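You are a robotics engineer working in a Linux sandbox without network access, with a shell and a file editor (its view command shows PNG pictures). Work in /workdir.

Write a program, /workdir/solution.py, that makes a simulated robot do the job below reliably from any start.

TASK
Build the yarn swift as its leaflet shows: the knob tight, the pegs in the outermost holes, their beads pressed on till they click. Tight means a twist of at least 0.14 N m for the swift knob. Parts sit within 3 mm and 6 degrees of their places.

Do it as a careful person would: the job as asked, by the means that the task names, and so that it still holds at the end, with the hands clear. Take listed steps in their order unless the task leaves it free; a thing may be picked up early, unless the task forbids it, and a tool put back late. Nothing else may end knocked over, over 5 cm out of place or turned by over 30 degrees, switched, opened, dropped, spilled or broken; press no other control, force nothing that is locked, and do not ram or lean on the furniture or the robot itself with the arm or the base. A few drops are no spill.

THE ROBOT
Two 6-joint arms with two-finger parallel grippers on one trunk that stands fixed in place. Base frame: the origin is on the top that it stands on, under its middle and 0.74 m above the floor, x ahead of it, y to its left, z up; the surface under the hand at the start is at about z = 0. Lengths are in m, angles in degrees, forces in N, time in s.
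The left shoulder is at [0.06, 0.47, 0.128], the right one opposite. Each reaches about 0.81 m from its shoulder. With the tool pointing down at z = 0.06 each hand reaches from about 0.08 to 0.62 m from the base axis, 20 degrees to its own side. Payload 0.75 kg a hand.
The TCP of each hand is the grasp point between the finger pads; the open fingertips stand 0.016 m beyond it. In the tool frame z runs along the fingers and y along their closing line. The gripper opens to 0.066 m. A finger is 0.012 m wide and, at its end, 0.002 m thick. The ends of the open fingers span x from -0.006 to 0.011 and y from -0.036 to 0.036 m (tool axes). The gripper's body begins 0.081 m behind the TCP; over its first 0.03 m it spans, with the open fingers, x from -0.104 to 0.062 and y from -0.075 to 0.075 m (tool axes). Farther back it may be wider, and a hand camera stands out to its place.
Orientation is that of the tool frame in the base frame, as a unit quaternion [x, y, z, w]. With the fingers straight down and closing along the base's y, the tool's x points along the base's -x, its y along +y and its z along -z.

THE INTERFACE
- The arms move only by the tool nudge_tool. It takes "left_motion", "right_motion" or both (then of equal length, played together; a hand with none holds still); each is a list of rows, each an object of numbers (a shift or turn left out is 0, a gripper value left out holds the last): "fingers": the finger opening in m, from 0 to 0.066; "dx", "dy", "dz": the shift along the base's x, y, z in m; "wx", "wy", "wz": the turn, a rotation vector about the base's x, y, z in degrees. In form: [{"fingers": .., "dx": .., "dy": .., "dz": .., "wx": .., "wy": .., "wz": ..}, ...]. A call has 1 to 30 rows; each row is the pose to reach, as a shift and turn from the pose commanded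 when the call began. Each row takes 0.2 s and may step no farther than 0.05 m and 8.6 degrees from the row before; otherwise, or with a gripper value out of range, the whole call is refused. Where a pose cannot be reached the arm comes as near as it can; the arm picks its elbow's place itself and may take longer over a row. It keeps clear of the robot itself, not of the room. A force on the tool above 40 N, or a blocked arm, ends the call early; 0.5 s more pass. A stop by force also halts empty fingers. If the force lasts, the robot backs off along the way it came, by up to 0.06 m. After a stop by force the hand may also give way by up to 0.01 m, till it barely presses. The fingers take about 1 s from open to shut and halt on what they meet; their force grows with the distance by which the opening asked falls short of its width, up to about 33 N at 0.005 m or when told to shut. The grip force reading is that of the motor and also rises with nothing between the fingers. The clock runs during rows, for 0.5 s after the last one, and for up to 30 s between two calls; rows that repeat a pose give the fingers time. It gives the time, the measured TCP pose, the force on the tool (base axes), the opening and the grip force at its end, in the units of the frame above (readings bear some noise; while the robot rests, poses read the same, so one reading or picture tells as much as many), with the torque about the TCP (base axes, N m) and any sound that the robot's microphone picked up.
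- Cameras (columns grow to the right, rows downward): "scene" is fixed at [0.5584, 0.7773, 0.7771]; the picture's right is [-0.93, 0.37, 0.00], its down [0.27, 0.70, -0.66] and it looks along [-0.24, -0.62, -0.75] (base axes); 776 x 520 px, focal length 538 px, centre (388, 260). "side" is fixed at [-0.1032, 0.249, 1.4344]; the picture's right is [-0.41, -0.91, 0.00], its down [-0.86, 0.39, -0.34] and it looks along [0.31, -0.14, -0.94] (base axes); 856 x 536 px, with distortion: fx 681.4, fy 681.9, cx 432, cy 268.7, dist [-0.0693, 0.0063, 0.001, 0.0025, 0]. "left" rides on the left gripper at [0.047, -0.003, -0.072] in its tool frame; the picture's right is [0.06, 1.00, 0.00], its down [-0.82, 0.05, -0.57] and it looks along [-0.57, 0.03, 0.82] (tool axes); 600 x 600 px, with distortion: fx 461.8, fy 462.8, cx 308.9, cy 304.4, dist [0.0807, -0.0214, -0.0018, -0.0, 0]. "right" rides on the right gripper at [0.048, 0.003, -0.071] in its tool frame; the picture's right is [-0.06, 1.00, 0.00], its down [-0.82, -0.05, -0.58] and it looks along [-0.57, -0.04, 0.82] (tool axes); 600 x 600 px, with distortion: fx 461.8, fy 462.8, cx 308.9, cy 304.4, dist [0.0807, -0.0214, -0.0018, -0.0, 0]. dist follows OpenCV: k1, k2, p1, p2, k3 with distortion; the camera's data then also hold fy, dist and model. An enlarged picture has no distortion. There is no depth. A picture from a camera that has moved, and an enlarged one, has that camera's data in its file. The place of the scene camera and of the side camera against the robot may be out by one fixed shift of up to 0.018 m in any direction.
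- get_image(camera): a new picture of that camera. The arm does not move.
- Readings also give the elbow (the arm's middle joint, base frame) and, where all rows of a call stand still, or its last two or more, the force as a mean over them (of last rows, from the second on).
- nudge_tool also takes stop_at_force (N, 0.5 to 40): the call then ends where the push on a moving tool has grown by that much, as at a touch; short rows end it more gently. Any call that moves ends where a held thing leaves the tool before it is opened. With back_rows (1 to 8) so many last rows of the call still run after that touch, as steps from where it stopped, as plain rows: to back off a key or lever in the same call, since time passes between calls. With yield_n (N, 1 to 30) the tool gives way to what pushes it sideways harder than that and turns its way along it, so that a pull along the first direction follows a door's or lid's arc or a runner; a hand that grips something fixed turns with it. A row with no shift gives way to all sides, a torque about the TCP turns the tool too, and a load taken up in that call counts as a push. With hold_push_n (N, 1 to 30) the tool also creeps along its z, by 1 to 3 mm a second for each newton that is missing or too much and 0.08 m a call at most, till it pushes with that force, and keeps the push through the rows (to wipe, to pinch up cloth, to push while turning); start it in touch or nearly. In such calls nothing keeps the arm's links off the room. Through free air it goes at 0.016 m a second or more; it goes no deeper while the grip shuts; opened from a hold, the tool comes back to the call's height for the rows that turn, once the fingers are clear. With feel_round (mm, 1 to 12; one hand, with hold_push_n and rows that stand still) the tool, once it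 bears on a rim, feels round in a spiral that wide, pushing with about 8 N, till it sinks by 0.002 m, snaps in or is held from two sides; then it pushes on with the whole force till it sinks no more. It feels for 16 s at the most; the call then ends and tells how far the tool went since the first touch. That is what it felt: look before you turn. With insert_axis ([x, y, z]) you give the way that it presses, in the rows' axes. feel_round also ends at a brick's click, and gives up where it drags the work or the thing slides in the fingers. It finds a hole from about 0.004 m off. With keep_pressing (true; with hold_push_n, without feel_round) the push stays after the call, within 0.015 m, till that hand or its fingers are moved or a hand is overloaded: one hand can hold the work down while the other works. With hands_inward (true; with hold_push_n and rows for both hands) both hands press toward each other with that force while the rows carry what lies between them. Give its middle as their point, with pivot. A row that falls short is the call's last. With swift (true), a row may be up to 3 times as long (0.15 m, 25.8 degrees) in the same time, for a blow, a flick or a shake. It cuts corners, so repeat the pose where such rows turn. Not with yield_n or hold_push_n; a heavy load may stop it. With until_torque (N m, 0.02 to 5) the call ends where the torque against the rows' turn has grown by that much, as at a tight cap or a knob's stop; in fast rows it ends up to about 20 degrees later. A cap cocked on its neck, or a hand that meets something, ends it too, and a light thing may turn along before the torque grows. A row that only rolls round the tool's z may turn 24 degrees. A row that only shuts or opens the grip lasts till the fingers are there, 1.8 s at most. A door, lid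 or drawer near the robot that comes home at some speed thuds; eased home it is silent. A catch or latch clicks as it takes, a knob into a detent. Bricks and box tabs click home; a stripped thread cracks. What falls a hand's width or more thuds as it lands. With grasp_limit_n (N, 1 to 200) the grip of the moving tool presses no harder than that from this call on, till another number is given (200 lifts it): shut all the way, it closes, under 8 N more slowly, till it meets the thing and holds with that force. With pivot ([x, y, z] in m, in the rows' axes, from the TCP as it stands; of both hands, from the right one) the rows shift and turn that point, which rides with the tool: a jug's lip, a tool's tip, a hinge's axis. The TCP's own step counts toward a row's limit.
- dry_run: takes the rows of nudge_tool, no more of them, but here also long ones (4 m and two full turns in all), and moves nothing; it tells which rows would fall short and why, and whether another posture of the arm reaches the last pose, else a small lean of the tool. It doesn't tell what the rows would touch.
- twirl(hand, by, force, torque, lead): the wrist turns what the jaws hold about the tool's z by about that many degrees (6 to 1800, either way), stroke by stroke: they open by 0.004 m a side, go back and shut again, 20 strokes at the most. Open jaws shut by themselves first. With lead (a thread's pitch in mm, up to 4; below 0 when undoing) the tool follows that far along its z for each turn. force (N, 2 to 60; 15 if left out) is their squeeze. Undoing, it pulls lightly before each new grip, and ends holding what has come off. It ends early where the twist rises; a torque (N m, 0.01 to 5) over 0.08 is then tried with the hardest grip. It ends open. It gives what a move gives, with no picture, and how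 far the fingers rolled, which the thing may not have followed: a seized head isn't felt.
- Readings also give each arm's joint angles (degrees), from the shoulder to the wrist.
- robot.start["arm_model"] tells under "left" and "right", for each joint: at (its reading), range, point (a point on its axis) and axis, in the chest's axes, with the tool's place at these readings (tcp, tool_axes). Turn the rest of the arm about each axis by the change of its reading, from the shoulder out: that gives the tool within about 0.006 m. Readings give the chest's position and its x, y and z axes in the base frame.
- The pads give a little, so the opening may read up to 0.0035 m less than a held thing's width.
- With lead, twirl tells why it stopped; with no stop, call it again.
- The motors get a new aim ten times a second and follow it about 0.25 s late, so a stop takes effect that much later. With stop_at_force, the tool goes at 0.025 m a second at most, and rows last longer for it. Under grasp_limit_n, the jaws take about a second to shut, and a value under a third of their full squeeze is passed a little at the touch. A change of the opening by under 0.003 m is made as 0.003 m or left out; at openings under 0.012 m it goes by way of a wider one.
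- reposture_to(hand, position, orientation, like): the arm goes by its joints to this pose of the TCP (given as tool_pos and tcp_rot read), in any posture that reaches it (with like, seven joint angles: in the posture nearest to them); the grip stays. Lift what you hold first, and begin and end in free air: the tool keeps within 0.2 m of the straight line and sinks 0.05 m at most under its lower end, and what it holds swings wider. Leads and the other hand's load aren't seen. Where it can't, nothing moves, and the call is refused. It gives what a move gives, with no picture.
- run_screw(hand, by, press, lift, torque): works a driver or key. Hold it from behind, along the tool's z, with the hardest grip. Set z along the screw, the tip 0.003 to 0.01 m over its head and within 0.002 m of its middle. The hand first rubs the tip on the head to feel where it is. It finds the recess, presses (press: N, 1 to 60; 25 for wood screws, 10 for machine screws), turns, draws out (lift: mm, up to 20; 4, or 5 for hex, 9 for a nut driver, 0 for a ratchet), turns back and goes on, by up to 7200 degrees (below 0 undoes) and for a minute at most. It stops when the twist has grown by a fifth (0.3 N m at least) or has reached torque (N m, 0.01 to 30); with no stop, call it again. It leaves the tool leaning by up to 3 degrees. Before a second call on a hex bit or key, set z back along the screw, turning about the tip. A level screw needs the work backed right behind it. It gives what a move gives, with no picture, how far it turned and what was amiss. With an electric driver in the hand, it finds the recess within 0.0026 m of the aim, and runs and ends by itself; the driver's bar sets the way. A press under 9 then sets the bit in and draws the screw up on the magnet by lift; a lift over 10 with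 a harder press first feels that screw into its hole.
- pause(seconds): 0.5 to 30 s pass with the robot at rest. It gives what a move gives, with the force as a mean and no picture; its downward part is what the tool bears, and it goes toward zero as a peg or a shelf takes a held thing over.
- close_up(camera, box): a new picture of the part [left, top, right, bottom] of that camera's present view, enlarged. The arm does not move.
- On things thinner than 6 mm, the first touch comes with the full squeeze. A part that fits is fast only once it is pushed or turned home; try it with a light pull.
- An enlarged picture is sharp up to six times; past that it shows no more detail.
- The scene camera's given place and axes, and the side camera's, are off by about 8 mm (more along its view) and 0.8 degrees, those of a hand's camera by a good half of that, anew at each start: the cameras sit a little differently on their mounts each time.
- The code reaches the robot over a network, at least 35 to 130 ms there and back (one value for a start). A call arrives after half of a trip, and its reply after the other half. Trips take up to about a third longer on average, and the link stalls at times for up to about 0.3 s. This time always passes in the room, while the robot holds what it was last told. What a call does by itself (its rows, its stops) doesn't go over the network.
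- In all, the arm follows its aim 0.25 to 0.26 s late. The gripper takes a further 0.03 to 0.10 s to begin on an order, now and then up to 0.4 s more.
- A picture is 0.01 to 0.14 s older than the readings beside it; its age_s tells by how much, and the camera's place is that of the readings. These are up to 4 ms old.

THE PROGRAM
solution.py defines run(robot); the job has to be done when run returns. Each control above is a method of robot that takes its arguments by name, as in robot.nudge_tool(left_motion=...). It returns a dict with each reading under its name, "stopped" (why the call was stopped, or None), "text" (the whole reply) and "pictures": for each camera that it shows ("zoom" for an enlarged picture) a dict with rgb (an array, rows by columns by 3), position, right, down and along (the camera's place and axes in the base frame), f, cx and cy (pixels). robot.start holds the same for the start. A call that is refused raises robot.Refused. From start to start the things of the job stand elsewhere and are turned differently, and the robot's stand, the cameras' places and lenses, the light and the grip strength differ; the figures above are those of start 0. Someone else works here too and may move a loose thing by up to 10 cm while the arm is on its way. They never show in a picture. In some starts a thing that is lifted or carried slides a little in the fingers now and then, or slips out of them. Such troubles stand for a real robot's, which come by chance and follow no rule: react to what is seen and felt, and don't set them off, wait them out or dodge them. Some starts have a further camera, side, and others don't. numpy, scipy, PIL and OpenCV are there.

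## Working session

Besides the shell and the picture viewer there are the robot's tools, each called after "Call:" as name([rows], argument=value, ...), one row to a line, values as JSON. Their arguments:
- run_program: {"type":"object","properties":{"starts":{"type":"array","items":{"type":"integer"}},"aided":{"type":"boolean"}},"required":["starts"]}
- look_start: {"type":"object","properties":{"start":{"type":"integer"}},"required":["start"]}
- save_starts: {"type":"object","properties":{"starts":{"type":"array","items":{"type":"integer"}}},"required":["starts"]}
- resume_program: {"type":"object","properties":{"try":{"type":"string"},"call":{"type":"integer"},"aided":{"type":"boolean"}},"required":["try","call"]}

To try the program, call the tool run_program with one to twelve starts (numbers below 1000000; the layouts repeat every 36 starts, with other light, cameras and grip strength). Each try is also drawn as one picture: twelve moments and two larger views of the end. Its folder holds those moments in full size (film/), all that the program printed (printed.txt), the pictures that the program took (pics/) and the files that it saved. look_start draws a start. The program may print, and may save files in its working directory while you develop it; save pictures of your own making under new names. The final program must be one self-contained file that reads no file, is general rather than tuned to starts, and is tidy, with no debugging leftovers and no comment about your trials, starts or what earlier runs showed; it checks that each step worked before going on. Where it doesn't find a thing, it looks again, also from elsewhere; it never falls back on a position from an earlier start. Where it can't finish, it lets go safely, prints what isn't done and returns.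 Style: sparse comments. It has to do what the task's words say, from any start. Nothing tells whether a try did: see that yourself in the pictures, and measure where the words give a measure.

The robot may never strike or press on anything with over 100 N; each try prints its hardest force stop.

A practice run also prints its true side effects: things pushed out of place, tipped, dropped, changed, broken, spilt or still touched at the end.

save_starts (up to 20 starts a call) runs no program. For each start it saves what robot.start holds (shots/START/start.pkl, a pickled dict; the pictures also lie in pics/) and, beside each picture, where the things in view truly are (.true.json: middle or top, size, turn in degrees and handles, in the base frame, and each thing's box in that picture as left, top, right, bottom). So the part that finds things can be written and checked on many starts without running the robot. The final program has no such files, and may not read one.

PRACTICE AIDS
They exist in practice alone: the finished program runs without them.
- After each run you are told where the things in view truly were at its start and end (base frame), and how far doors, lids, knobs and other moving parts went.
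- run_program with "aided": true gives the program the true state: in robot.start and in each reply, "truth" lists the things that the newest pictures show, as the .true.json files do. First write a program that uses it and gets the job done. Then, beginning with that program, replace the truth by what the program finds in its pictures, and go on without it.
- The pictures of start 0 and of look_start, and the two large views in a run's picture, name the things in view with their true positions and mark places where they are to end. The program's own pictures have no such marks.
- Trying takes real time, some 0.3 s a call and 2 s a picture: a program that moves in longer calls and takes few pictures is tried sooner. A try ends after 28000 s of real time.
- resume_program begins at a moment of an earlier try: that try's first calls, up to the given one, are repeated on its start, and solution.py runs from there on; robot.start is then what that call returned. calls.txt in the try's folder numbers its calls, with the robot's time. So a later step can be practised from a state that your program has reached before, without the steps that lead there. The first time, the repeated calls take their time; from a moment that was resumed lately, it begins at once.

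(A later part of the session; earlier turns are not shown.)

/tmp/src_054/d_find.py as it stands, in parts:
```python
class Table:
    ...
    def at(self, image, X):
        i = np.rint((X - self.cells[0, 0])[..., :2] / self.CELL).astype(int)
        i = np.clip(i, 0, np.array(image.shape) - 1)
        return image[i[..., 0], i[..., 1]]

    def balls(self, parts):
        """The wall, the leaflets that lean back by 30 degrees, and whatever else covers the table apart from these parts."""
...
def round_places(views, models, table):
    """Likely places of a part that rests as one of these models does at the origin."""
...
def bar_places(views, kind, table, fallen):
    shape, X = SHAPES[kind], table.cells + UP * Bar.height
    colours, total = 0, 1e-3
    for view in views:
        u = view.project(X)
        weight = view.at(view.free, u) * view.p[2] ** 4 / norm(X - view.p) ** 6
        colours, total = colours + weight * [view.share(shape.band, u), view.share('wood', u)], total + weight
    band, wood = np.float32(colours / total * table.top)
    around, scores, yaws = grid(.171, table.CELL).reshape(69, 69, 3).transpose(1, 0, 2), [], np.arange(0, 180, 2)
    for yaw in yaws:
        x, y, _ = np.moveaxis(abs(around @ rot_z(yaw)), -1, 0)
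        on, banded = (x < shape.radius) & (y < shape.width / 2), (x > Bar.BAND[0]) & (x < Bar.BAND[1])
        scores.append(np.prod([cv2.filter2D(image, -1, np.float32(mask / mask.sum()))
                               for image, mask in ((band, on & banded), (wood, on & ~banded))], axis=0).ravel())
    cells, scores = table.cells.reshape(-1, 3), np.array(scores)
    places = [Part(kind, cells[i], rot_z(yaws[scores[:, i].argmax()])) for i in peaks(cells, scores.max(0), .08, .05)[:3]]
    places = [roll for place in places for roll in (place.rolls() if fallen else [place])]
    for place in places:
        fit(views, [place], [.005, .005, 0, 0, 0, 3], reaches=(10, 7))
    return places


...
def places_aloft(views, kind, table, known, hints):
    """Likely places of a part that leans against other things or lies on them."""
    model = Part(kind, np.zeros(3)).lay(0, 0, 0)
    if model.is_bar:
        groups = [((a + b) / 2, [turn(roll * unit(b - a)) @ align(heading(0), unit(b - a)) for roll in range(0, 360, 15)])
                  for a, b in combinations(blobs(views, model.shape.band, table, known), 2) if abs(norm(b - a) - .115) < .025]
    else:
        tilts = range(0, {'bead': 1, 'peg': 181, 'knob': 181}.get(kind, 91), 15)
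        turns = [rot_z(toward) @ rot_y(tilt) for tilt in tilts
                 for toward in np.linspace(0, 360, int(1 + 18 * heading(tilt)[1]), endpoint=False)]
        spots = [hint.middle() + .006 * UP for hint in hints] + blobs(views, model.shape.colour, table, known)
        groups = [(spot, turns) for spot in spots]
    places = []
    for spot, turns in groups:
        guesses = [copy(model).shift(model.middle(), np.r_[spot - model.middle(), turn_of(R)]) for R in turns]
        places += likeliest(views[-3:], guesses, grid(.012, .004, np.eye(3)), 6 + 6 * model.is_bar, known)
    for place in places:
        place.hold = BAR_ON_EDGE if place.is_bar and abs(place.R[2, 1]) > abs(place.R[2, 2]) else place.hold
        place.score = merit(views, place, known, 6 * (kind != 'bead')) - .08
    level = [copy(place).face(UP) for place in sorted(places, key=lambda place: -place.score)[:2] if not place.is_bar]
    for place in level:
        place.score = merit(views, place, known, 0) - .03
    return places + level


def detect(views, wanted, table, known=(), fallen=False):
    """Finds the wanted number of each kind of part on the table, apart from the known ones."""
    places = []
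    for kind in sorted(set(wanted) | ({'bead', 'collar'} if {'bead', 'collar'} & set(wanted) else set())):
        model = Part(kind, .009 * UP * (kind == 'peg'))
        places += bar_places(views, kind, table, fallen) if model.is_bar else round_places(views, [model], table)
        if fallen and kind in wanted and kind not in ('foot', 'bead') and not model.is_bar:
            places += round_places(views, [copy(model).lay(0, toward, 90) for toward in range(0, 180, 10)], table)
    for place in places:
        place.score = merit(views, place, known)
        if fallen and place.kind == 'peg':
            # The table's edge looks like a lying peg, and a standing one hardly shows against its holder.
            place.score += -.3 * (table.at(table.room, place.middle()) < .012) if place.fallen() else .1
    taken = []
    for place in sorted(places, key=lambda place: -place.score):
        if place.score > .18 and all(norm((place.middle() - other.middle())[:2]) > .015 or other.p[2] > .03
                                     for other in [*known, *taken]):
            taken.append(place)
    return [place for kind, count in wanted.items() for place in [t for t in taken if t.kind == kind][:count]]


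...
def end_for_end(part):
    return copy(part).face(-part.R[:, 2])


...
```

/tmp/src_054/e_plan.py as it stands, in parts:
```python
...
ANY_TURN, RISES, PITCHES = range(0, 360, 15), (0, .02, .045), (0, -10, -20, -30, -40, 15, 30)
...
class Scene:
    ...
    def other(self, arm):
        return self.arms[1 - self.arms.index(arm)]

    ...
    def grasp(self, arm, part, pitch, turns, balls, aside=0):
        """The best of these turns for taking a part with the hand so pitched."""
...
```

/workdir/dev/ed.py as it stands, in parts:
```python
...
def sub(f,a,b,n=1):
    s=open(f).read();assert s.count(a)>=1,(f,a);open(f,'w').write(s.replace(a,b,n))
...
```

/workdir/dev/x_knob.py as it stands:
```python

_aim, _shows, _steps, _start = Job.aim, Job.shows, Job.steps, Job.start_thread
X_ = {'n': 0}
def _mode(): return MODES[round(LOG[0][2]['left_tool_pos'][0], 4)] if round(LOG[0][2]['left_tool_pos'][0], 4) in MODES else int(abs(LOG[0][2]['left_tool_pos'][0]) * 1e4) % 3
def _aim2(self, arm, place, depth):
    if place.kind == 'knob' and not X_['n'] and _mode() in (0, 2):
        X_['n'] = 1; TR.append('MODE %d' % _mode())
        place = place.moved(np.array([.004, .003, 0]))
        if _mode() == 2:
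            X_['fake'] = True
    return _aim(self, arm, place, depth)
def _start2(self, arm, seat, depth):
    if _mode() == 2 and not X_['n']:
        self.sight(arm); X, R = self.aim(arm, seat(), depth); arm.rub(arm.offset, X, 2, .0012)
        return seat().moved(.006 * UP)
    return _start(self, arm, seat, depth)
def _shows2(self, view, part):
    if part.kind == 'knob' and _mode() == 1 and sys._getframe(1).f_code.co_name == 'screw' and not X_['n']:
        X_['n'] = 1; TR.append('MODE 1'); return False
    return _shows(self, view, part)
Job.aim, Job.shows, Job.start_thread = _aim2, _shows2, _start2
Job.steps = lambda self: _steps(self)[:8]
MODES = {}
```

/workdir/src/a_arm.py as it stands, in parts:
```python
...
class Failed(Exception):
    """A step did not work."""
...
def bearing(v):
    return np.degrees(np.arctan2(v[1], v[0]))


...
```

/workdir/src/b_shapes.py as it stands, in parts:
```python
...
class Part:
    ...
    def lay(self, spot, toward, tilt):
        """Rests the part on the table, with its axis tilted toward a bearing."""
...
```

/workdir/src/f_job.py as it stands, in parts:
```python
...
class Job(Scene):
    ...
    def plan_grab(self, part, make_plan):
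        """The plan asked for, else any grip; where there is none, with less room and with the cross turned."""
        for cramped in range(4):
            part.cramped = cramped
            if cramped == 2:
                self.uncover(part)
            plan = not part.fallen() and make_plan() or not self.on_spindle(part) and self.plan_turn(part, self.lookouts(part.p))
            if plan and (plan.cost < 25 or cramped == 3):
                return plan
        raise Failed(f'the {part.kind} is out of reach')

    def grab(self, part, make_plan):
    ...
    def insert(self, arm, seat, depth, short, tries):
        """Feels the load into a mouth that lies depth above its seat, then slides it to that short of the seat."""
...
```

Call:
run_program(starts=[95,96,97,102], aided=true)

```text
start 95: the program ran to its end; ended at 477 s after 298 calls; force stops 0; side effects: none; picture: runs/055_start95/film.png
truly, at the start (base frame, m): swift foot middle [0.268, 0.061, 0.059], turned -102.0 degrees; turned column middle [0.23, 0.205, 0.025], turned 147.0 degrees; bearing ring middle [0.425, 0.156, 0.005], turned -141.0 degrees; brass collar middle [0.188, -0.265, 0.005], turned 76.0 degrees; teal swift arm middle [0.442, 0.275, 0.008], turned 0.0 degrees; orange swift arm middle [0.449, 0.396, 0.008], turned -173.0 degrees; swift peg middle [0.38, -0.108, 0.054], turned -88.0 degrees; swift peg middle [0.382, -0.158, 0.054], turned -88.0 degrees; swift peg middle [0.384, -0.208, 0.054], turned -88.0 degrees; swift peg middle [0.386, -0.258, 0.054], turned -88.0 degrees; swift knob middle [0.298, -0.371, 0.01], turned 25.0 degrees; peg bead middle [0.273, -0.28, 0.012], turned -29.0 degrees; peg bead middle [0.375, -0.029, 0.012], turned -80.0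 degrees; peg bead middle [0.153, 0.023, 0.012], turned -128.0 degrees; peg bead middle [0.538, -0.285, 0.012], turned 52.0 degrees; peg holder middle [0.383, -0.183, 0.01], turned -88.0 degrees
truly, at the end (base frame, m): swift foot middle [0.252, 0.026, 0.059], turned -112.0 degrees; turned column middle [0.252, 0.026, 0.047], turned 113.0 degrees; bearing ring middle [0.252, 0.026, 0.077], turned -160.0 degrees; brass collar middle [0.252, 0.026, 0.102], turned 101.0 degrees; teal swift arm middle [0.252, 0.026, 0.089], turned -19.0 degrees; orange swift arm middle [0.252, 0.026, 0.089], turned 71.0 degrees; swift peg middle [0.38, -0.108, 0.054], turned -88.0 degrees; swift peg middle [0.382, -0.158, 0.054], turned -88.0 degrees; swift peg middle [0.384, -0.208, 0.054], turned -88.0 degrees; swift peg middle [0.386, -0.258, 0.054], turned -88.0 degrees; swift knob middle [0.252, 0.026, 0.117], turned -130.0 degrees; peg bead middle [0.273, -0.28, 0.012], turned -29.0 degrees; peg bead middle [0.281, -0.2, 0.012], turned -74.0 degrees; peg bead middle [0.043, 0.137, 0.012], turned -113.0 degrees; peg bead middle [0.538, -0.285, 0.012], turned 52.0 degrees; yellow round brick middle [0.216, 0.603, 0.012], turned -86.0 degrees
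cpu 43 s, 298 calls, 7 mounted []

start 96: the program ran to its end; ended at 416 s after 293 calls; force stops 0; side effects: none; picture: runs/055_start96/film.png
truly, at the start (base frame, m): swift foot middle [0.406, 0.103, 0.059], turned 85.0 degrees; turned column middle [0.119, -0.178, 0.025], turned -146.0 degrees; bearing ring middle [0.247, -0.362, 0.005], turned -96.0 degrees; brass collar middle [0.134, -0.286, 0.005], turned 130.0 degrees; teal swift arm middle [0.413, 0.276, 0.008], turned -2.0 degrees; orange swift arm middle [0.433, 0.404, 0.008], turned -179.0 degrees; swift peg middle [0.378, -0.043, 0.054], turned -79.0 degrees; swift peg middle [0.387, -0.092, 0.054], turned -79.0 degrees; swift peg middle [0.397, -0.141, 0.054], turned -79.0 degrees; swift peg middle [0.406, -0.19, 0.054], turned -79.0 degrees; swift knob middle [0.22, -0.061, 0.01], turned -74.0 degrees; peg bead middle [0.422, 0.218, 0.012], turned -51.0 degrees; peg bead middle [0.222, 0.093, 0.012], turned -111.0 degrees; peg bead middle [0.427, -0.275, 0.012], turned -98.0 degrees; peg bead middle [0.298, -0.279, 0.012], turned 51.0 degrees; peg holder middle [0.392, -0.117, 0.01], turned -79.0 degrees
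truly, at the end (base frame, m): swift foot middle [0.248, 0.03, 0.059], turned 113.0 degrees; turned column middle [0.248, 0.03, 0.047], turned -156.0 degrees; bearing ring middle [0.249, 0.03, 0.077], turned -66.0 degrees; brass collar middle [0.248, 0.03, 0.102], turned 131.0 degrees; teal swift arm middle [0.248, 0.03, 0.089], turned -155.0 degrees; orange swift arm middle [0.248, 0.03, 0.089], turned 115.0 degrees; swift peg middle [0.378, -0.043, 0.054], turned -79.0 degrees; swift peg middle [0.387, -0.092, 0.054], turned -79.0 degrees; swift peg middle [0.397, -0.141, 0.054], turned -79.0 degrees; swift peg middle [0.406, -0.19, 0.054], turned -79.0 degrees; swift knob middle [0.284, 0.133, 0.01], turned 121.0 degrees; peg bead middle [0.422, 0.218, 0.012], turned -51.0 degrees; peg bead middle [0.116, 0.218, 0.012], turned -126.0 degrees; peg bead middle [0.427, -0.275, 0.012], turned -98.0 degrees; peg bead middle [0.298, -0.279, 0.012], turned 51.0 degrees; yellow round brick middle [0.216, 0.603, 0.012], turned -86.0 degrees
Stopped, as the knob is out of reach. Not done: mount the knob, tighten the knob.
cpu 52 s, 293 calls, 6 mounted ['223 the knob is not in its place tb=', '245 the knob is out of reach tb=', '253 the knob is out of reach tb=', '261 the knob is out of reach tb=', '269 the knob is out of reach tb=', '277 the knob is out of reach tb=', '285 the knob is out of reach tb=']

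start 97: the program ran to its end; ended at 516 s after 308 calls; force stops 0; side effects: none; picture: runs/055_start97/film.png
truly, at the start (base frame, m): swift foot middle [0.216, 0.027, 0.059], turned -13.0 degrees; turned column middle [0.162, -0.219, 0.025], turned 129.0 degrees; bearing ring middle [0.311, -0.394, 0.005], turned -155.0 degrees; brass collar middle [0.106, -0.32, 0.005], turned -178.0 degrees; teal swift arm middle [0.224, 0.309, 0.008], turned 180.0 degrees; orange swift arm middle [0.465, 0.249, 0.008], turned -3.0 degrees; swift peg middle [0.381, -0.129, 0.054], turned -114.0 degrees; swift peg middle [0.361, -0.175, 0.054], turned -114.0 degrees; swift peg middle [0.341, -0.22, 0.054], turned -114.0 degrees; swift peg middle [0.321, -0.266, 0.054], turned -114.0 degrees; swift knob middle [0.471, -0.342, 0.01], turned 69.0 degrees; peg bead middle [0.236, -0.158, 0.012], turned -24.0 degrees; peg bead middle [0.353, 0.01, 0.012], turned -91.0 degrees; peg bead middle [0.171, -0.287, 0.012], turned 28.0 degrees; peg bead middle [0.359, -0.034, 0.012], turned 88.0 degrees; white two-by-two brick middle [0.416, 0.455, 0.012], turned 87.0 degrees
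truly, at the end (base frame, m): swift foot middle [0.199, 0.034, 0.059], turned -33.0 degrees; turned column middle [0.199, 0.034, 0.047], turned 109.0 degrees; bearing ring middle [0.199, 0.034, 0.077], turned -131.0 degrees; brass collar middle [0.199, 0.034, 0.102], turned 161.0 degrees; teal swift arm middle [0.198, 0.034, 0.089], turned 133.0 degrees; orange swift arm middle [0.198, 0.034, 0.089], turned -136.0 degrees; swift peg middle [0.381, -0.129, 0.054], turned -114.0 degrees; swift peg middle [0.361, -0.175, 0.054], turned -114.0 degrees; swift peg middle [0.341, -0.22, 0.054], turned -114.0 degrees; swift peg middle [0.321, -0.266, 0.054], turned -114.0 degrees; swift knob middle [0.199, 0.034, 0.117], turned -70.0 degrees; peg bead middle [0.254, -0.194, 0.012], turned 36.0 degrees; peg bead middle [0.437, -0.254, 0.012], turned -121.0 degrees; peg bead middle [0.171, -0.287, 0.012], turned 28.0 degrees; peg bead middle [0.41, 0.165, 0.012], turned 119.0 degrees; yellow round brick middle [0.216, 0.503, 0.012], turned -86.0 degrees
cpu 47 s, 308 calls, 7 mounted ['233 the knob has come off tb=']

start 102: the program ran to its end; ended at 527 s after 316 calls; force stops 0; side effects: none; picture: runs/055_start102/film.png
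truly, at the start (base frame, m): swift foot middle [0.236, 0.088, 0.059], turned 8.0 degrees; turned column middle [0.151, -0.058, 0.025], turned -163.0 degrees; bearing ring middle [0.208, -0.329, 0.005], turned -163.0 degrees; brass collar middle [0.444, -0.305, 0.005], turned -8.0 degrees; teal swift arm middle [0.388, 0.258, 0.008], turned -3.0 degrees; orange swift arm middle [0.431, 0.344, 0.008], turned -10.0 degrees; swift peg middle [0.451, 0.003, 0.054], turned -103.0 degrees; swift peg middle [0.44, -0.046, 0.054], turned -103.0 degrees; swift peg middle [0.428, -0.095, 0.054], turned -103.0 degrees; swift peg middle [0.417, -0.144, 0.054], turned -103.0 degrees; swift knob middle [0.217, -0.215, 0.01], turned 144.0 degrees; peg bead middle [0.259, -0.138, 0.012], turned -75.0 degrees; peg bead middle [0.35, -0.067, 0.012], turned -115.0 degrees; peg bead middle [0.353, 0.184, 0.012], turned -118.0 degrees; peg bead middle [0.22, -0.046, 0.012], turned -118.0 degrees; peg holder middle [0.434, -0.071, 0.01], turned -103.0 degrees
truly, at the end (base frame, m): swift foot middle [0.249, 0.009, 0.059], turned -19.0 degrees; turned column middle [0.249, 0.009, 0.047], turned 179.0 degrees; bearing ring middle [0.248, 0.009, 0.077], turned -150.0 degrees; brass collar middle [0.249, 0.009, 0.102], turned 50.0 degrees; teal swift arm middle [0.249, 0.009, 0.089], turned -166.0 degrees; orange swift arm middle [0.249, 0.009, 0.089], turned -76.0 degrees; swift peg middle [0.451, 0.003, 0.054], turned -103.0 degrees; swift peg middle [0.44, -0.046, 0.054], turned -103.0 degrees; swift peg middle [0.428, -0.095, 0.054], turned -103.0 degrees; swift peg middle [0.417, -0.144, 0.054], turned -103.0 degrees; swift knob middle [0.249, 0.009, 0.117], turned -97.0 degrees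; peg bead middle [0.299, -0.273, 0.012], turned -61.0 degrees; peg bead middle [0.319, -0.194, 0.012], turned 168.0 degrees; peg bead middle [0.353, 0.184, 0.012], turned -118.0 degrees; peg bead middle [0.117, -0.176, 0.012], turned -57.0 degrees; yellow round brick middle [0.216, 0.603, 0.012], turned -86.0 degrees
cpu 48 s, 316 calls, 7 mounted []
```

```bash
cd /workdir && for s in 95 97 102; do echo == $s; grep -A40 -E "MODE" runs/055_start$s/trace.txt | grep -v " track " | cut -c1-170 | head -14; done; echo; grep -A40 MODE runs/055_start96/trace.txt | cut -c1-190 | head -20; cat src/e_plan.py
```

```text
== 95
MODE 0
224 338s aim knob [248.4,29.3,135.8] r g32.2 F[0.7,1.9,-3.0] miss=[-0.3,-1.0,1.7] X=[253.3,32.8,117.7]
232 351s in knob [248.4,29.3,135.8] r g32.2 F[6.5,16.0,12.1] miss=[-1.4,-1.1,0.1]
236 360s load knob [249.1,30.0,113.1] err[-2.8,2.2,0.0] tilt0/1.4 r g31.5 F[-0.6,-0.9,0.9] off[-0.6,-1.6,17.5] met=0.54 moved=[-0.1,0.5,0.9]
240 364s seated knob [249.0,30.3,113.4] err[-3.0,2.3,0.4] tilt0/0.0 met=0.52 d=[0.0,0.1,0.4]
243 376s knob knob [249.5,30.2,113.1] err[-2.5,2.2,0.1] tilt0/0.0 r g50.4 F[6.2,18.5,3.1] met=0.51
243 376s seated knob [249.4,30.3,113.2] err[-2.6,2.3,0.2] tilt0/0.0 met=0.48 d=[-0.1,0.1,0.1]
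250 389s stroke knob [249.5,30.2,113.1] r g31.5 F[2.8,7.5,0.2] T0.18 q6 161.3 [250.3,29.3,129.3] stopped=None
253 394s knob knob [249.4,30.1,112.2] err[-2.6,2.1,0.2] tilt0/0.0 r g49.7 F[0.5,2.7,-1.9] met=0.48
253 394s seated knob [249.4,30.2,112.5] err[-2.6,2.2,0.5] tilt0/0.0 met=0.50 d=[0.1,0.1,0.3]
256 402s stroke knob [249.4,30.1,112.2] r g31.8 F[4.6,7.7,0.1] T0.17 q6 161.6 [249.3,28.1,128.5] stopped=None
259 406s knob knob [248.3,29.4,111.2] err[-2.7,2.4,0.2] tilt0/0.0 r g49.7 F[-0.2,-1.0,-3.8] met=0.46
259 406s seated knob [248.2,29.4,111.0] err[-2.8,2.4,0.0] tilt0/0.0 met=0.45 d=[-0.1,-0.0,-0.2]
262 414s stroke knob [248.3,29.4,111.2] r g31.8 F[1.0,0.7,0.4] T0.13 q6 161.4 [249.5,28.6,128.9] stopped=None
== 97
MODE 1
233 360s FAILED the knob has come off tb=
249 390s found knob [222.5,24.2,113.8] err[6.5,-2.8,0.8] tilt0/0.0 scores=[61.3,53.6,68.4,46.7,55.3,70.4,74.3,72.3]
251 398s knob knob [221.9,24.7,114.0] err[5.9,-2.3,1.0] tilt0/0.0 l g49.7 F[0.2,-1.7,4.6] met=0.55
251 398s seated knob [221.9,25.0,113.2] err[5.9,-2.0,0.2] tilt0/0.0 met=0.56 d=[-0.0,0.3,-0.8]
257 415s stroke knob [221.9,24.7,114.0] l g32.5 F[-1.0,-0.8,6.2] T0.11 q6 161.3 [222.9,25.1,129.8] stopped=None
260 419s knob knob [221.9,25.6,112.6] err[5.9,-1.4,0.6] tilt0/0.0 l g50.4 F[-1.1,3.3,1.1] met=0.46
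260 419s seated knob [221.9,26.0,112.2] err[5.9,-1.0,0.2] tilt0/0.0 met=0.56 d=[0.0,0.4,-0.5]
264 430s stroke knob [221.9,25.6,112.6] l g32.5 F[-0.9,0.1,-0.6] T0.13 q6 161.6 [219.3,27.6,129.4] stopped=None
267 435s knob knob [218.0,28.2,111.6] err[6.0,-1.8,0.6] tilt0/0.0 l g49.7 F[0.9,-5.4,-1.5] met=0.61
267 435s seated knob [218.0,28.2,111.6] err[6.0,-1.8,0.6] tilt0/0.0 met=0.60 d=[0.0,-0.0,-0.0]
273 448s stroke knob [218.0,28.2,111.6] l g32.8 F[-1.6,3.0,0.4] T0.13 q6 161.6 [219.2,27.7,128.6] stopped=None
276 452s knob knob [217.8,28.5,110.7] err[5.8,-1.5,0.7] tilt0/0.0 l g49.7 F[1.6,-1.8,-0.7] met=0.52
276 452s seated knob [217.7,28.5,110.6] err[5.7,-1.5,0.6] tilt0/0.0 met=0.48 d=[-0.1,0.1,-0.2]
== 102
MODE 0
226 351s aim knob [249.8,11.5,140.0] r g31.9 F[-0.8,-0.9,2.5] miss=[0.4,-0.0,4.3] X=[255.2,15.1,117.7]
234 365s in knob [249.8,11.5,140.0] r g31.7 F[0.4,0.8,6.0] miss=[-0.6,-2.0,-0.1]
238 376s load knob [254.1,10.3,117.2] err[6.3,-5.4,-0.8] tilt2/2.0 r g31.7 F[-1.0,-3.8,0.0] off[-2.5,0.3,19.1] met=0.53 moved=[-0.2,-0.8,0.3]
241 383s load knob [252.5,10.4,134.8] err[5.8,-4.3,-0.2] tilt3/2.4 r g31.7 F[-5.9,-17.2,-5.3] off[-2.8,-0.5,19.4] met=0.51 moved=[0.1,0.8,-0.4]
244 386s aim knob [252.5,10.4,134.8] r g31.7 F[0.3,0.6,-1.9] miss=[-0.2,-0.3,2.3] X=[251.5,12.5,117.7]
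245 388s in knob [252.5,10.4,134.8] r g31.7 F[-4.7,-12.8,-1.0] miss=[-0.1,-0.2,-3.4]
249 397s load knob [251.5,12.2,113.4] err[5.6,-4.5,0.4] tilt0/1.6 r g31.4 F[-5.4,-13.2,-4.6] off[-2.7,0.3,19.1] met=0.58 moved=[0.4,-0.8,-1.3]
253 400s seated knob [251.6,12.6,113.3] err[5.6,-4.4,0.3] tilt0/0.0 met=0.57 d=[-0.1,-0.1,0.3]
256 412s knob knob [251.5,12.5,113.3] err[5.5,-4.5,0.3] tilt0/0.0 r g50.4 F[6.7,19.0,4.0] met=0.47
256 412s seated knob [251.6,12.7,114.1] err[5.6,-4.3,1.1] tilt0/0.0 met=0.50 d=[0.0,0.2,0.8]
261 424s stroke knob [251.5,12.5,113.3] r g31.2 F[-0.1,-0.3,0.5] T0.12 q6 161.5 [252.1,13.4,130.2] stopped=None
264 429s knob knob [251.4,12.6,112.5] err[5.4,-4.4,0.5] tilt0/0.0 r g50.4 F[2.5,5.2,-1.0] met=0.53
264 429s seated knob [251.4,12.7,112.6] err[5.4,-4.3,0.6] tilt0/0.0 met=0.56 d=[0.0,0.1,0.1]

MODE 2
217 314s aim knob [250.9,32.2,135.0] r g33.0 F[-0.8,-2.4,-3.8] miss=[0.1,0.2,1.5] X=[253.5,34.3,117.7]
221 ['grip', 'release', 'leave', 'stack'] thud 
223 320s track foot [250.2,31.3,0.0] err[2.2,1.3,0.0] tilt0/0.0 yaw-155.5 tilt0.3 (-155,0) met=0.87 drift=[-0.7,-0.3,0.0]
223 320s seated knob [249.2,31.6,113.5] err[-34.8,-101.4,113.5] tilt180/0.0 met=0.30 d=[-1.0,0.3,0.5]
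223 320s FAILED the knob is not in its place tb=
233 338s track foot [249.9,30.9,0.0] err[1.9,0.9,0.0] tilt0/0.0 yaw-155.5 tilt0.3 (-155,0) met=0.98 drift=[-0.6,-0.0,0.0]
239 351s found knob [290.2,134.7,3.9] err[2.2,1.1,3.0] tilt180/24.2 scores=[31.2,47.8,47.8,41.5,31.7,42.0,41.4,32.8,41.5,37.0,45.8,44.6,33.5,39.6,39.5]
245 367s bore knob [290.2,134.7,3.9] score=0.00 way=[0.4,0.1,-0.9]
245 367s FAILED the knob is out of reach tb=
253 377s track foot [250.0,31.1,0.0] err[2.0,1.1,0.0] tilt0/0.0 yaw-155.5 tilt0.3 (-155,0) met=0.95 drift=[-0.5,-0.1,0.0]
253 377s FAILED the knob is out of reach tb=
261 384s track foot [249.8,31.3,0.0] err[1.8,1.3,0.0] tilt0/0.0 yaw-155.5 tilt0.3 (-155,0) met=0.97 drift=[-0.5,-0.2,0.0]
261 384s FAILED the knob is out of reach tb=
269 391s track foot [250.0,30.5,0.0] err[2.0,0.5,0.0] tilt0/0.0 yaw-155.5 tilt0.4 (-155,0) met=0.97 drift=[-0.6,0.1,0.0]
269 391s FAILED the knob is out of reach tb=
277 398s track foot [250.1,31.3,0.0] err[2.1,1.3,0.0] tilt0/0.0 yaw-155.5 tilt0.3 (-155,0) met=0.96 drift=[-0.5,-0.2,0.0]
277 398s FAILED the knob is out of reach tb=
285 406s track foot [250.1,30.9,0.0] err[2.1,0.9,0.0] tilt0/0.0 yaw-155.5 tilt0.4 (-155,0) met=0.95 drift=[-0.6,0.0,0.0]
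285 406s FAILED the knob is out of reach tb=

Placing = namedtuple('Placing', 'cost p R')
Plan = namedtuple('Plan', 'cost arm p R offset direct')
NOWHERE = Placing(np.inf, None, None)
ANY_TURN, RISES, PITCHES = range(0, 360, 15), (0, .02, .045), (0, -10, -20, -30, -40, 15, 30)
SIGHT = rot_y(-20) @ UP


def opening_for(part):
    return min(part.hold.width + (.022, .012, .012, .009)[part.cramped], OPEN)


def tips_below(point, R):
    """How far the fingertips reach below a point of the hand."""
    return max(R[2] @ (point - (x, 0, .016)) for x in (-.004, .008))


def hover(R):
    """How far above a part the hand can be and still have it in the picture."""
    return .028 if R[2, 0] < -.6 else .045


def stand_off(part, R):
    """Where a held part waits over its place; a bead waits aside, so as not to hide the pin."""
    return .028 * UP - unit(R[:, 0] * FLAT) * max(.004 + .04 * R[2, 0], 0) * (part.kind == 'bead')


def best_of(plans):
    return min((plan for plan in plans if plan.cost < np.inf), key=lambda plan: plan.cost, default=None)


class Scene:
    """What stands where, and how the arms get at it."""
    POLE = np.vstack([ball_ring(.03 * UP, .032, .02), ball_line(.06 * UP, .1 * UP, .037, 3),
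                      ball_line(.12 * UP, [-.06, 0, .5], .03, 14)])

    def __init__(self, arms):
        self.arms, self.loose, self.swift = arms, [], []
        self.table, self.fixed, self.helper = None, self.POLE, None

    def other(self, arm):
        return self.arms[1 - self.arms.index(arm)]

    def obstacles(self, arm=None, without=()):
        """Balls around all things, and around the other arm if one is named."""
        held = [a.load for a in self.arms]
        balls = [part.balls() for part in self.loose + self.swift if part not in without and part not in held and not part.lost]
        return np.vstack([self.fixed, *balls, *([self.other(arm).balls()] if arm else [])])

    def upward(self, arm, q, height):
        p, R = arm.pose(q)
        if height < p[2] + .002:
            return [q]
        inward = unit((arm.shoulder - p) * FLAT)
        tops = p * FLAT + height * UP + np.arange(0, .15, .006)[:, None] * inward
        return arm.line(q, next((top for top in tops if arm.solve(top, R)[2] > arm.LOW[2] + 3), tops[0]))

    def route(self, arm, start, goal, gap):
        """The lowest clear way up, across and down, or None."""
        balls, loaded = self.obstacles(arm), arm.load is not None

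        def room(q):
            return min(arm.clearance(q, g, balls, loaded) for g in {gap, arm.gap()})

        for margin, graze in [(.04, .002)] * (loaded and arm.load.is_bar) + [(.022, .002), (.012, .002), (.004, .008)]:
            for height in np.arange(min(arm.pose(start)[0][2], arm.pose(goal)[0][2]), .37, .015):
                up, down = self.upward(arm, start, height), self.upward(arm, goal, height)
                across = np.linspace(up[-1], down[-1], int(abs(up[-1] - down[-1]).max() / 2.5) + 2)
                if (all(arm.slack(q) > -2 and arm.lowest(q) > .03 and room(q) > margin for q in across) and
                        all(min(map(room, leg)) > min(room(leg[0]) - graze, .003) for leg in (up, down))):
                    return [leg for leg in (up, list(across), down[::-1]) if len(leg) > 1]
        return None

    def rest_pose(self, arm):
        return arm.solve(arm.shoulder * FLAT + .2 * heading(10 * arm.side) + .3 * UP, tool_axes(10 * arm.side))

    def rests(self, arm):
        return norm(arm.pose()[0] - arm.pose(self.rest_pose(arm))[0]) < .04

    def travel(self, arm, goal, fingers=None):
        other = self.other(arm)
        if other is not self.helper and other.load is None and not self.rests(other):
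            self.park(other)
        self.drive(arm, goal, fingers)

    def park(self, arm):
        self.drive(arm, self.rest_pose(arm))

    def drive(self, arm, goal, fingers=None):
        """Goes to these joints; where there is no direct way, with the arm drawn in."""
        if arm.name in arm.link.adrift:
            arm.sync()
        gap, start, rest = arm.gap() if fingers is None else fingers, arm.joints(), self.rest_pose(arm)
        here, there = (np.r_[q[0], rest[1:5], q[5]] for q in (start, goal))
        for vias in [], [there], [here], [here, there], *([rest + np.eye(6)[5] * roll] for roll in (0, 90, -90)):
            stops = [start, *vias, goal]
            ways = [self.route(arm, a, b, gap) for a, b in zip(stops, stops[1:])]
            if all(ways):
                return arm.follow(sum(ways, []), fingers=fingers)
        raise Failed(f'no clear way for the {arm.name} arm')

    def placing(self, arm, X, offset, R, gap, balls, turns=ANY_TURN, rises=RISES, roll=0, loaded=False):
        """The best of these turns about the vertical for a hand whose point at offset is to be at X."""
        best = NOWHERE
        for angle in turns:
            S = rot_z(angle) @ R
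            way = [arm.solve(X - S @ offset + rise * UP, S) for rise in rises]
            slack = min(map(arm.slack, way))
            if slack <= 0:
                continue
            # The last degrees of the elbow add hardly any reach.
            slack = min(slack, (min(q[2] for q in way) - arm.LOW[2]) ** 2 / 60)
            cost = 4 / (slack + 2) + ((way[0][5] - roll) / 130) ** 2 + abs(way[0][3]) / 40
            if cost < best.cost:
                room = min(arm.clearance(q, gap, balls, loaded) for q in way)
                cost += (.01 / room) ** 2 if room > .001 else np.inf
                best = min(best, Placing(cost, X - S @ offset, S), key=lambda placing: placing.cost)
        return best

    def grasp(self, arm, part, pitch, turns, balls, aside=0):
        """The best of these turns for taking a part with the hand so pitched."""
        R, touch = tool_axes(0, pitch), np.array([.002 * (part.kind != 'knob'), 0, part.hold.bite])
        X = part.world(np.array([aside, 0, part.hold.height]))
        if part.is_bar:
            turns, own = bearing(part.R[:, 0]) + np.array([0, 180]), part.balls()
            balls = np.vstack([balls, own[norm(own[:, :3] - X) > .05]])
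        X[2] = max(X[2], tips_below(touch, R) + .0015)
        cost, p, R = self.placing(arm, X, touch, R, opening_for(part), balls - [0, 0, 0, .005 * (part.cramped > 2)], turns)
        cost += abs(pitch) / 12 + max(pitch, 0) / 4 * (part.kind == 'peg')
        return Plan(cost, arm, p, R, None if R is None else (part.p - p) @ R, True)

    def plan(self, part, balls, target=None, arms=None, rises=RISES, pitches=PITCHES):
        """The best arm and grip to take a standing part from among the balls and bring it to a target, or None."""
        plans, there = [], self.obstacles(without=[part, *self.swift])
        for arm in arms or self.arms:
            for pitch in pitches:
                if any(plan.cost < abs(pitch) / 12 for plan in plans):
                    continue
                plan = self.grasp(arm, part, pitch, ANY_TURN, balls)
                if plan.cost < np.inf and target is not None:
                    placing = self.placing(arm, target, plan.offset, tool_axes(0, pitch), opening_for(part), there, rises=rises)
                    plan = plan._replace(cost=plan.cost + placing.cost)
                plans.append(plan)
        return best_of(plans)

    def plan_turn(self, part, arms):
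        """Any grip on a part, best one from which the hand can turn it as far upright as may be; or None."""
        balls, tilt, plans = self.obstacles(without=[part]), tilt_of(part.R), []
        if part.is_bar:
            # The middle is left for the other hand.
            plans = [self.grasp(arm, part, pitch, None, balls, aside)
                     for arm, pitch, aside in product(arms, PITCHES, (.045, -.045, .07, -.07))]
        for arm, pitch, side in product(arms * (not part.is_bar), range(-50, 41, 10), (1, -1)):
            swing = (50 - pitch) * (side < 0) if part.kind == 'peg' else 45 + side * (pitch + 5)
            swing = swing if part.kind == 'bead' else 90 * (swing >= 90)
            plan = self.grasp(arm, part, pitch, [bearing(side * part.R[:, 2])] if 20 < tilt < 160 else ANY_TURN, balls)
            plans.append(plan._replace(cost=plan.cost + max(tilt - swing, 0) / 6))
        return best_of(plan._replace(direct=False) for plan in plans)

    def resting(self, arm, spot, tilt):
        """Where the hand rests its load on a spot; one that stays tilted points sideways, to be taken again."""
        axis = tool_axes(0) @ arm.load_axes[:, 2]
        part = copy(arm.load).lay(spot, bearing(axis), tilt)
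        R = align(axis, part.R[:, 2]) @ tool_axes(0)
        X = spot + UP * max(part.middle()[2], tips_below(arm.middle(), R) + .001)
        sideways = bearing(spot - arm.shoulder) - bearing(axis) + np.r_[60:121:15, 240:301:15]
        turns = sideways if tilt and not part.is_bar else ANY_TURN
        return self.placing(arm, X, arm.middle(), R, opening_for(part), self.obstacles(arm), turns, loaded=part.is_bar)

    def viewpoint(self, arm, X, aside=0, pitch=0, distance=.26):
        """Joints from which the camera sees X, about as far away and aside from the arm's plane as asked."""
        balls = self.obstacles()
        choices = [(abs(a - aside) / 30 + abs(b - pitch) / 15 + abs(d - distance) / .06, a, b, d)
                   for a in range(-150, 151, 15) for b in range(-40, 21, 10) for d in np.arange(.14, .43, .04)]
        for _, a, b, d in sorted(choices):
            R = tool_axes(bearing(X - arm.shoulder) + a * arm.side, b)
            p = X - R @ (arm.mount[0] + d * SIGHT)
            q = arm.solve(p, R)
            if arm.slack(q) > 3 and (p[2] > .06 and arm.clearance(q, OPEN, balls) > .025 if self.table else
                                     p[2] > .19 and .08 < p[0] < .46):
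                return q
        raise Failed('no place to look from')
```

```bash
cd /workdir/dev && python3 rs.py s450 055:96 235 237 239 241 243 245 253 && sed -n 1,123p ../src/d_find.py | grep -n "def round_places" -A26; sed -n 164,212p ../src/d_find.py; cat r2.py
```

```text
71:def round_places(views, models, table):
72-    """Likely places of a part that rests as one of these models does at the origin."""
73-    model, cells = models[0], np.mgrid[-.1:.75:.0025, -.7:.7:.0025, 0:1].reshape(3, -1).T
74-    cells = cells[table.at(table.room, cells) > 0]
75-    inner = cells + UP * (.012 if model.kind == 'foot' else model.middle()[2] * 1.2)
76-    total = np.zeros((len(models), len(cells)))
77-    for view in views:
78-        coloured = cv2.dilate(view.classes[..., CLASSES.index(model.shape.colour)], np.ones((9, 9))) * view.free
79-        likely = np.flatnonzero((view.at(coloured, view.project(inner)) > 150) & (norm(cells - view.p) < .7))
80-        tiles = np.floor(cells[likely] / .08) @ [100, 1, 0]
81-        for tile in np.unique(tiles):
82-            members = likely[tiles == tile]
83-            middle = cells[members].mean(0)
84-            total[:, members] += np.maximum([view.match(m.moved(middle), cells[members] - middle) for m in models], 0) ** 2
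85-    return [models[total[:, i].argmax()].moved(cells[i]) for i in peaks(cells, total.max(0), .2, .02)[:12]]
86-
87-
88-def bar_places(views, kind, table, fallen):
89-    shape, X = SHAPES[kind], table.cells + UP * Bar.height
90-    colours, total = 0, 1e-3
91-    for view in views:
92-        u = view.project(X)
93-        weight = view.at(view.free, u) * view.p[2] ** 4 / norm(X - view.p) ** 6
94-        colours, total = colours + weight * [view.share(shape.band, u), view.share('wood', u)], total + weight
95-    band, wood = np.float32(colours / total * table.top)
96-    around, scores, yaws = grid(.171, table.CELL).reshape(69, 69, 3).transpose(1, 0, 2), [], np.arange(0, 180, 2)
97-    for yaw in yaws:
        if place.score > .18 and all(norm((place.middle() - other.middle())[:2]) > .015 or other.p[2] > .03
                                     for other in [*known, *taken]):
            taken.append(place)
    return [place for kind, count in wanted.items() for place in [t for t in taken if t.kind == kind][:count]]


def find_bore(views, part, others):
    """The direction of the dark bore of the knob or of a bead; None if the views do not show a bead's."""
    is_bead = part.kind == 'bead'
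    ways = unit(np.random.default_rng(0).normal(size=(4000, 3))) if is_bead else np.array([-part.R[:, 2], part.R[:, 2]])
    across = unit(np.cross(ways, [.3, .9, .1]))
    around = np.array([np.cos(a) * across + np.sin(a) * np.cross(ways, across) for a in np.arange(12) * np.pi / 6])
    scores = np.zeros(len(ways))
    for view in views:
        seen = copy(part)
        if fit([view], [seen], [.004, .004, .004, 0, 0, 0], others, reaches=(6, 4, 3, 2)) < .5 * part.shape.plain:
            continue
        centres = seen.middle() + ways * part.shape.height / 2
        light = np.log(cv2.GaussianBlur(view.rgb.max(2), (0, 0), 1) + 10.)
        inner, outer = (view.at(light, view.project(X)) for X in (centres + .0028 * around, centres + .006 * around))
        facing = (unit(view.p - centres) * ways).sum(1)
        darkness = np.percentile(outer, 25, axis=0) - np.percentile(inner, 75, axis=0)
        scores += (np.maximum(darkness, 0) - .15) * (facing > .35) * view.sees(centres)
    trace('bore', part, score=scores.max(), way=ways[scores.argmax()] / 1000)
    if not is_bead:
        return ways[scores.argmax()]
    weights = np.maximum(scores - .7 * scores.max(), 0) * (ways @ ways[scores.argmax()] > .9)
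    return unit(weights @ ways) if scores.max() > .2 else None


def end_for_end(part):
    return copy(part).face(-part.R[:, 2])


def relocate(views, parts, reach, others=(), step=.0015):
    """Shifts parts that stand on the table to where their colours fit best."""
    shifts = grid(reach, step)
    scores = sum(view.match(part, shifts, [*parts, *others]) for view in views for part in parts)
    best = shifts[np.argmax(scores - .1 * norm(shifts) / reach)]
    for part in parts:
        part.p = part.p + best


def likeliest(views, guesses, shifts, count, others=()):
    """The few guesses whose colours fit best, each moved by its best shift."""
    scores = np.array([sum(view.match(guess, shifts, others) for view in views) - 2 * norm(shifts) for guess in guesses])
    return [guesses[i].moved(shifts[scores[i].argmax()]) for i in np.argsort(-scores.max(1))[:count]]


from rs import *
import time
run=R_(sys.argv[1]);kind=sys.argv[2].replace('_',' ');V=[]
for n in sys.argv[3:]:
    J,v=restore(run,int(n));V.append(v)
tr=[t for t in v.truth if KIND.get(t['name'])==kind]
print([(t['centre'],t['yaw'],t['tilt']) for t in tr])
cands=J.find(kind) 
me=max(cands,key=lambda p:p.p[2]) if cands else None
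known=[p for p in J.loose+J.swift if p is not me]
t=time.time();A=detect(V,{kind:1},J.table,known,True);t1=time.time();B=places_aloft(V,kind,J.table,known,A);print('%.1f s %.1f s'%(t1-t,time.time()-t1))
for p in A+sorted(B,key=lambda p:-p.score)[:5]: print('A' if p in A else 'B',p.middle(),'tilt %.0f yaw %.0f score %.2f'%(tilt_of(p.R),bearing(p.R[:,0 if p.is_bar else 2]),p.score))
b=max(A+B,key=lambda p:p.score,default=None)
mosaic([draw(v,[b] if b else []) for v in V],'/workdir/view/m.png',len(V),450,450,[str(v.n) for v in V])
```

View /workdir/view/m.png

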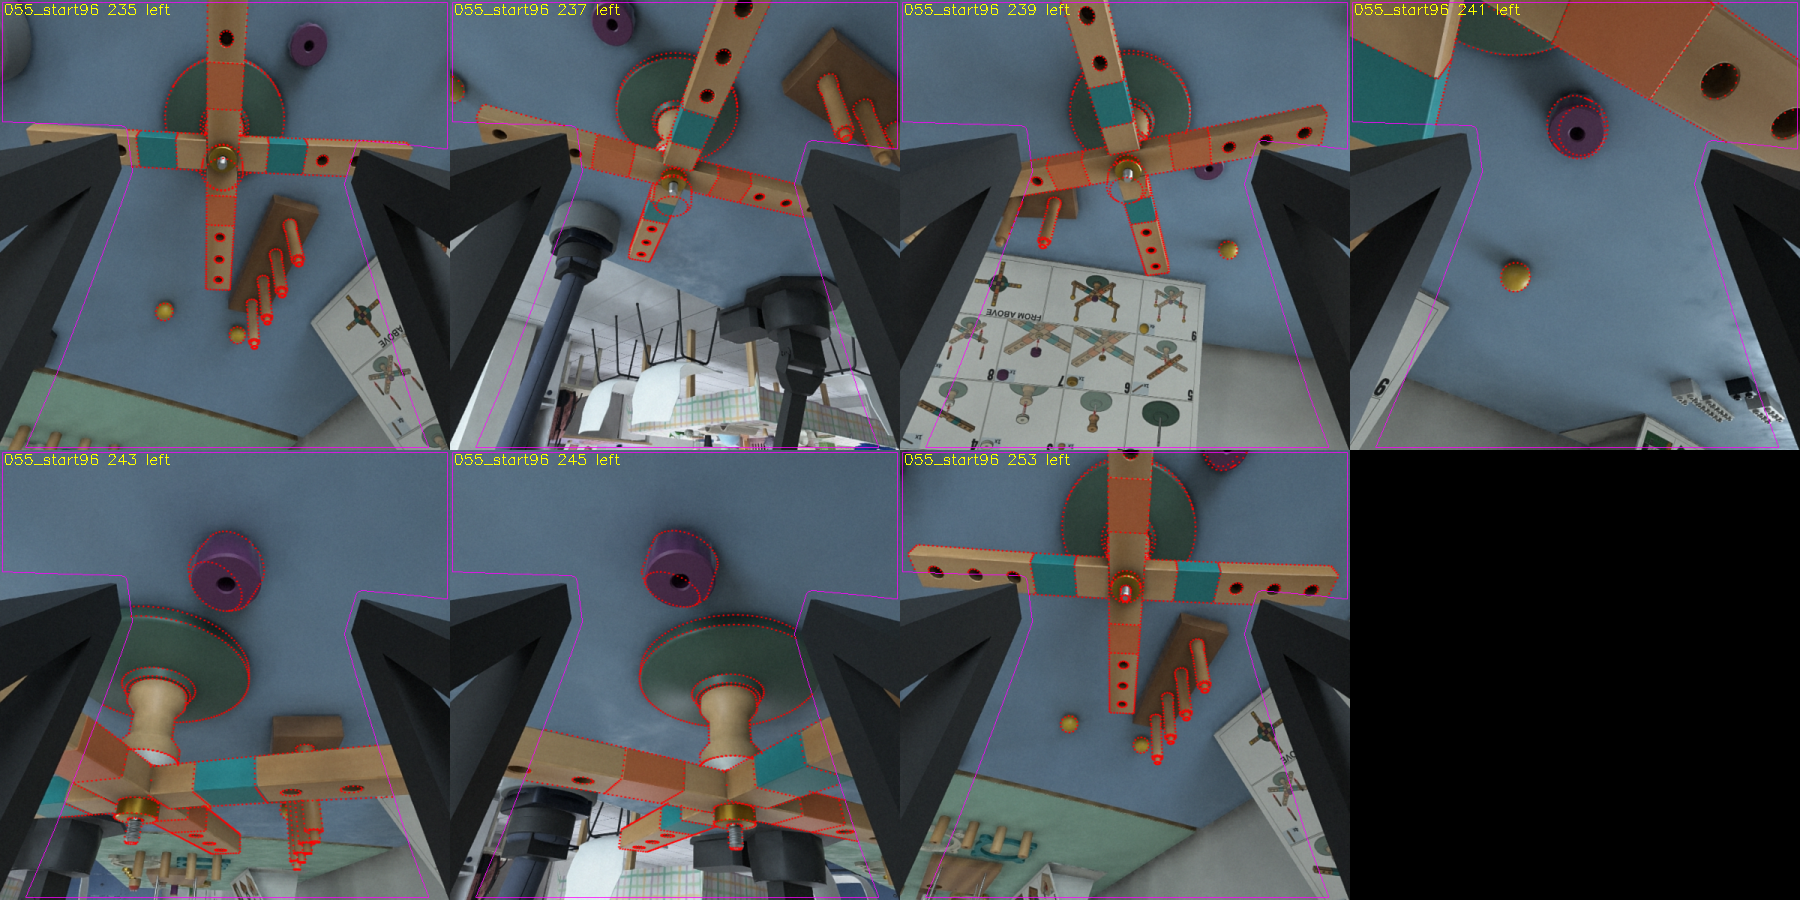

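```bash
cd /workdir && python3 - <<'E'
import sys;sys.path.insert(0,'dev')
from ed import *
sub(D,"""            places += round_places(views, [copy(model).lay(0, toward, 90) for toward in range(0, 180, 10)], table)
""","""            places += round_places(views, [copy(model).lay(0, toward, 90) for toward in range(0, 180, 10)], table)
        if fallen and kind == 'knob':
            places += round_places(views, [end_for_end(model)], table)
""")
sub(F,"""                return plan
        raise Failed(f'the {part.kind} is out of reach')""","""                return plan
        part.lost = part is not self.foot
        raise Failed(f'the {part.kind} is out of reach')""")
sub(E,"""            plan = self.grasp(arm, part, pitch, [bearing(side * part.R[:, 2])] if 20 < tilt < 160 else ANY_TURN, balls)
""","""            aslant = abs(tilt - 90) < (55 if part.cramped > 1 else 70)
            plan = self.grasp(arm, part, pitch, [bearing(side * part.R[:, 2])] if aslant else ANY_TURN, balls)
""")
E
cd dev; python3 r2.py 055:96 knob 235 237 239; grep -n "^def merit" -A22 ../src/d_find.py
```

```text
[([0.284, 0.133, 0.01], 121.0, 180)]
0.7 s 4.4 s
A [0.2874 0.1346 0.01  ] tilt 180 yaw 72 score 0.50
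B [0.2882 0.1346 0.0104] tilt 164 yaw -3 score 0.52
B [0.2872 0.1345 0.0127] tilt 18 yaw 10 score 0.47
B [0.2855 0.1352 0.0084] tilt 162 yaw 167 score 0.46
B [0.2864 0.1345 0.0131] tilt 23 yaw 173 score 0.45
B [0.2866 0.1348 0.0124] tilt 0 yaw 87 score 0.42
47:def merit(views, part, others=(), lean=None):
48-    """Fits a part, on the table unless a lean is allowed; tells from 0 to 1 how well its edges and colours agree."""
49-    views = [view for view in views if len(view.outline(part, others)[0]) >= 8]
50-    if not views:
51-        return 0
52-    if lean is None:
53-        swing = 3 * (part.is_bar or part.fallen() and part.kind != 'bead')
54-        edges = fit(views, [part], [.004, .004, 0, 0, 0, swing], others, part.middle(), reaches=(6, 4, 3, 2)[not swing:])
55-    else:
56-        edges = fit(views, [part], [.005] * 3 + [lean] * 3, others, part.middle(), reaches=(12, 9, 6, 4, 3, 2))
57-    colours = sorted(view.match(part, np.zeros((1, 3)), others)[0] for view in views)
58-    return edges * max(np.mean(colours[len(colours) // 2:]), 0)
59-
60-
61-def peaks(places, scores, floor, apart):
62-    out = []
63-    for i in np.argsort(-scores):
64-        if scores[i] < floor:
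65-            break
66-        if all(norm(places[i] - places[j]) > apart for j in out):
67-            out.append(i)
68-    return out
69-
```

```bash
cd /workdir && python3 - <<'E'
import sys;sys.path.insert(0,'dev')
from ed import *
sub(D,"""    for place in places:
        place.hold = BAR""","""    things = np.vstack([other.balls() for other in known])
    for place in places:
        place.hold = BAR""")
sub(D,"""6 * (kind != 'bead')) - .08
""","""6 * (kind != 'bead')) - .08
        own = place.balls()
        gap = (cdist(own[:, :3], things[:, :3]) - own[:, 3:] - things[:, 3]).min()
        # It needs something to lean on.
        place.score -= .17 * (gap > .008 and table.at(table.room, own[:, :3]).min() > .015)
""")
E
sed -n 1,45p src/d_find.py; cd dev; python3 r2.py 055:96 knob 235 237 239; cd ..; python3 dev/build.py dev/x_knob.py
```

```text
class Table:
    """The table from above: where it is bare, and where the leaflets and the wall stand."""
    CELL = .005

    def __init__(self, views):
        self.cells = np.moveaxis(np.mgrid[-.1:.8:self.CELL, -.7:.7:self.CELL, 0:1][..., 0], 0, -1)
        bare, white, count = np.zeros((3, *self.cells.shape[:2]))
        for view in views:
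            u = view.project(self.cells)
            seen = view.at(view.free, u) & (norm(self.cells - view.p) < 3 * view.p[2])
            bare = np.maximum(bare, seen * view.share('table', u))
            white, count = white + seen * view.share('white', u), count + seen
        bare = cv2.morphologyEx(np.uint8(bare > .6), cv2.MORPH_OPEN, np.ones((3, 3)))
        paper = cv2.blur((white / np.maximum(count, 1) > .3) * 1., (7, 7)) > .3
        paper = np.uint8(paper & (bare == 0) & (self.cells[..., 0] > .33))
        paper = cv2.morphologyEx(paper, cv2.MORPH_OPEN, np.ones((7, 15)))
        self.depth = np.cumsum(np.maximum.accumulate(paper), axis=0) * self.CELL
        _, labels, stats, _ = cv2.connectedComponentsWithStats(bare & (self.depth == 0))
        top = cv2.findNonZero(np.uint8(labels == 1 + stats[1:, 4].argmax()))
        self.top = cv2.fillConvexPoly(np.zeros_like(bare), cv2.convexHull(top), 1) & (self.depth < .012)
        self.room = cv2.distanceTransform(self.top, cv2.DIST_L2, 5) * self.CELL
        self.bare = bare > 0

    def at(self, image, X):
        i = np.rint((X - self.cells[0, 0])[..., :2] / self.CELL).astype(int)
        i = np.clip(i, 0, np.array(image.shape) - 1)
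        return image[i[..., 0], i[..., 1]]

    def balls(self, parts):
        """The wall, the leaflets that lean back by 30 degrees, and whatever else covers the table apart from these parts."""
        far = self.cells[self.top > 0][:, 0].max()
        wall = [(far + .052, y, z, .06) for y in np.arange(-.7, .71, .05) for z in np.arange(.02, .45, .05)]
        depth, cells = ndimage.maximum_filter1d(self.depth, 5)[::2, ::4], self.cells[::2, ::4]
        slope = (depth > 0) & (depth < .165) & (cells[..., 0] < far - .02)
        leaflets = np.c_[cells[slope][:, :2] + [.006, 0], depth[slope] * np.sqrt(3), np.full(slope.sum(), .01)]
        covered = (self.top > 0) & ~self.bare & (self.depth == 0)
        for part in parts:
            half = part.R[:, 0] * (part.shape.radius - .014) * part.is_bar
            reach = .028 if part.is_bar else part.shape.radius + .014
            covered &= (segment_distance(self.cells, part.p - half, part.p + half) > reach) | (part.kind == 'peg')
        covered = cv2.erode(np.uint8(covered), np.ones((3, 3)))
        cells = self.cells[::2, ::2][cv2.dilate(covered, np.ones((2, 2)))[::2, ::2] > 0]
        return np.vstack([wall, leaflets, np.c_[cells + .013 * UP, np.full(len(cells), .007)]])

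[([0.284, 0.133, 0.01], 121.0, 180)]
0.7 s 4.9 s
A [0.2874 0.1346 0.01  ] tilt 180 yaw 72 score 0.50
B [0.2866 0.1348 0.0124] tilt 0 yaw 87 score 0.42
B [0.2866 0.1348 0.0124] tilt 0 yaw 100 score 0.40
B [0.2882 0.1346 0.0104] tilt 164 yaw -3 score 0.35
B [0.2872 0.1345 0.0127] tilt 18 yaw 10 score 0.30
B [0.2855 0.1352 0.0084] tilt 162 yaw 167 score 0.29
2540 lines
```

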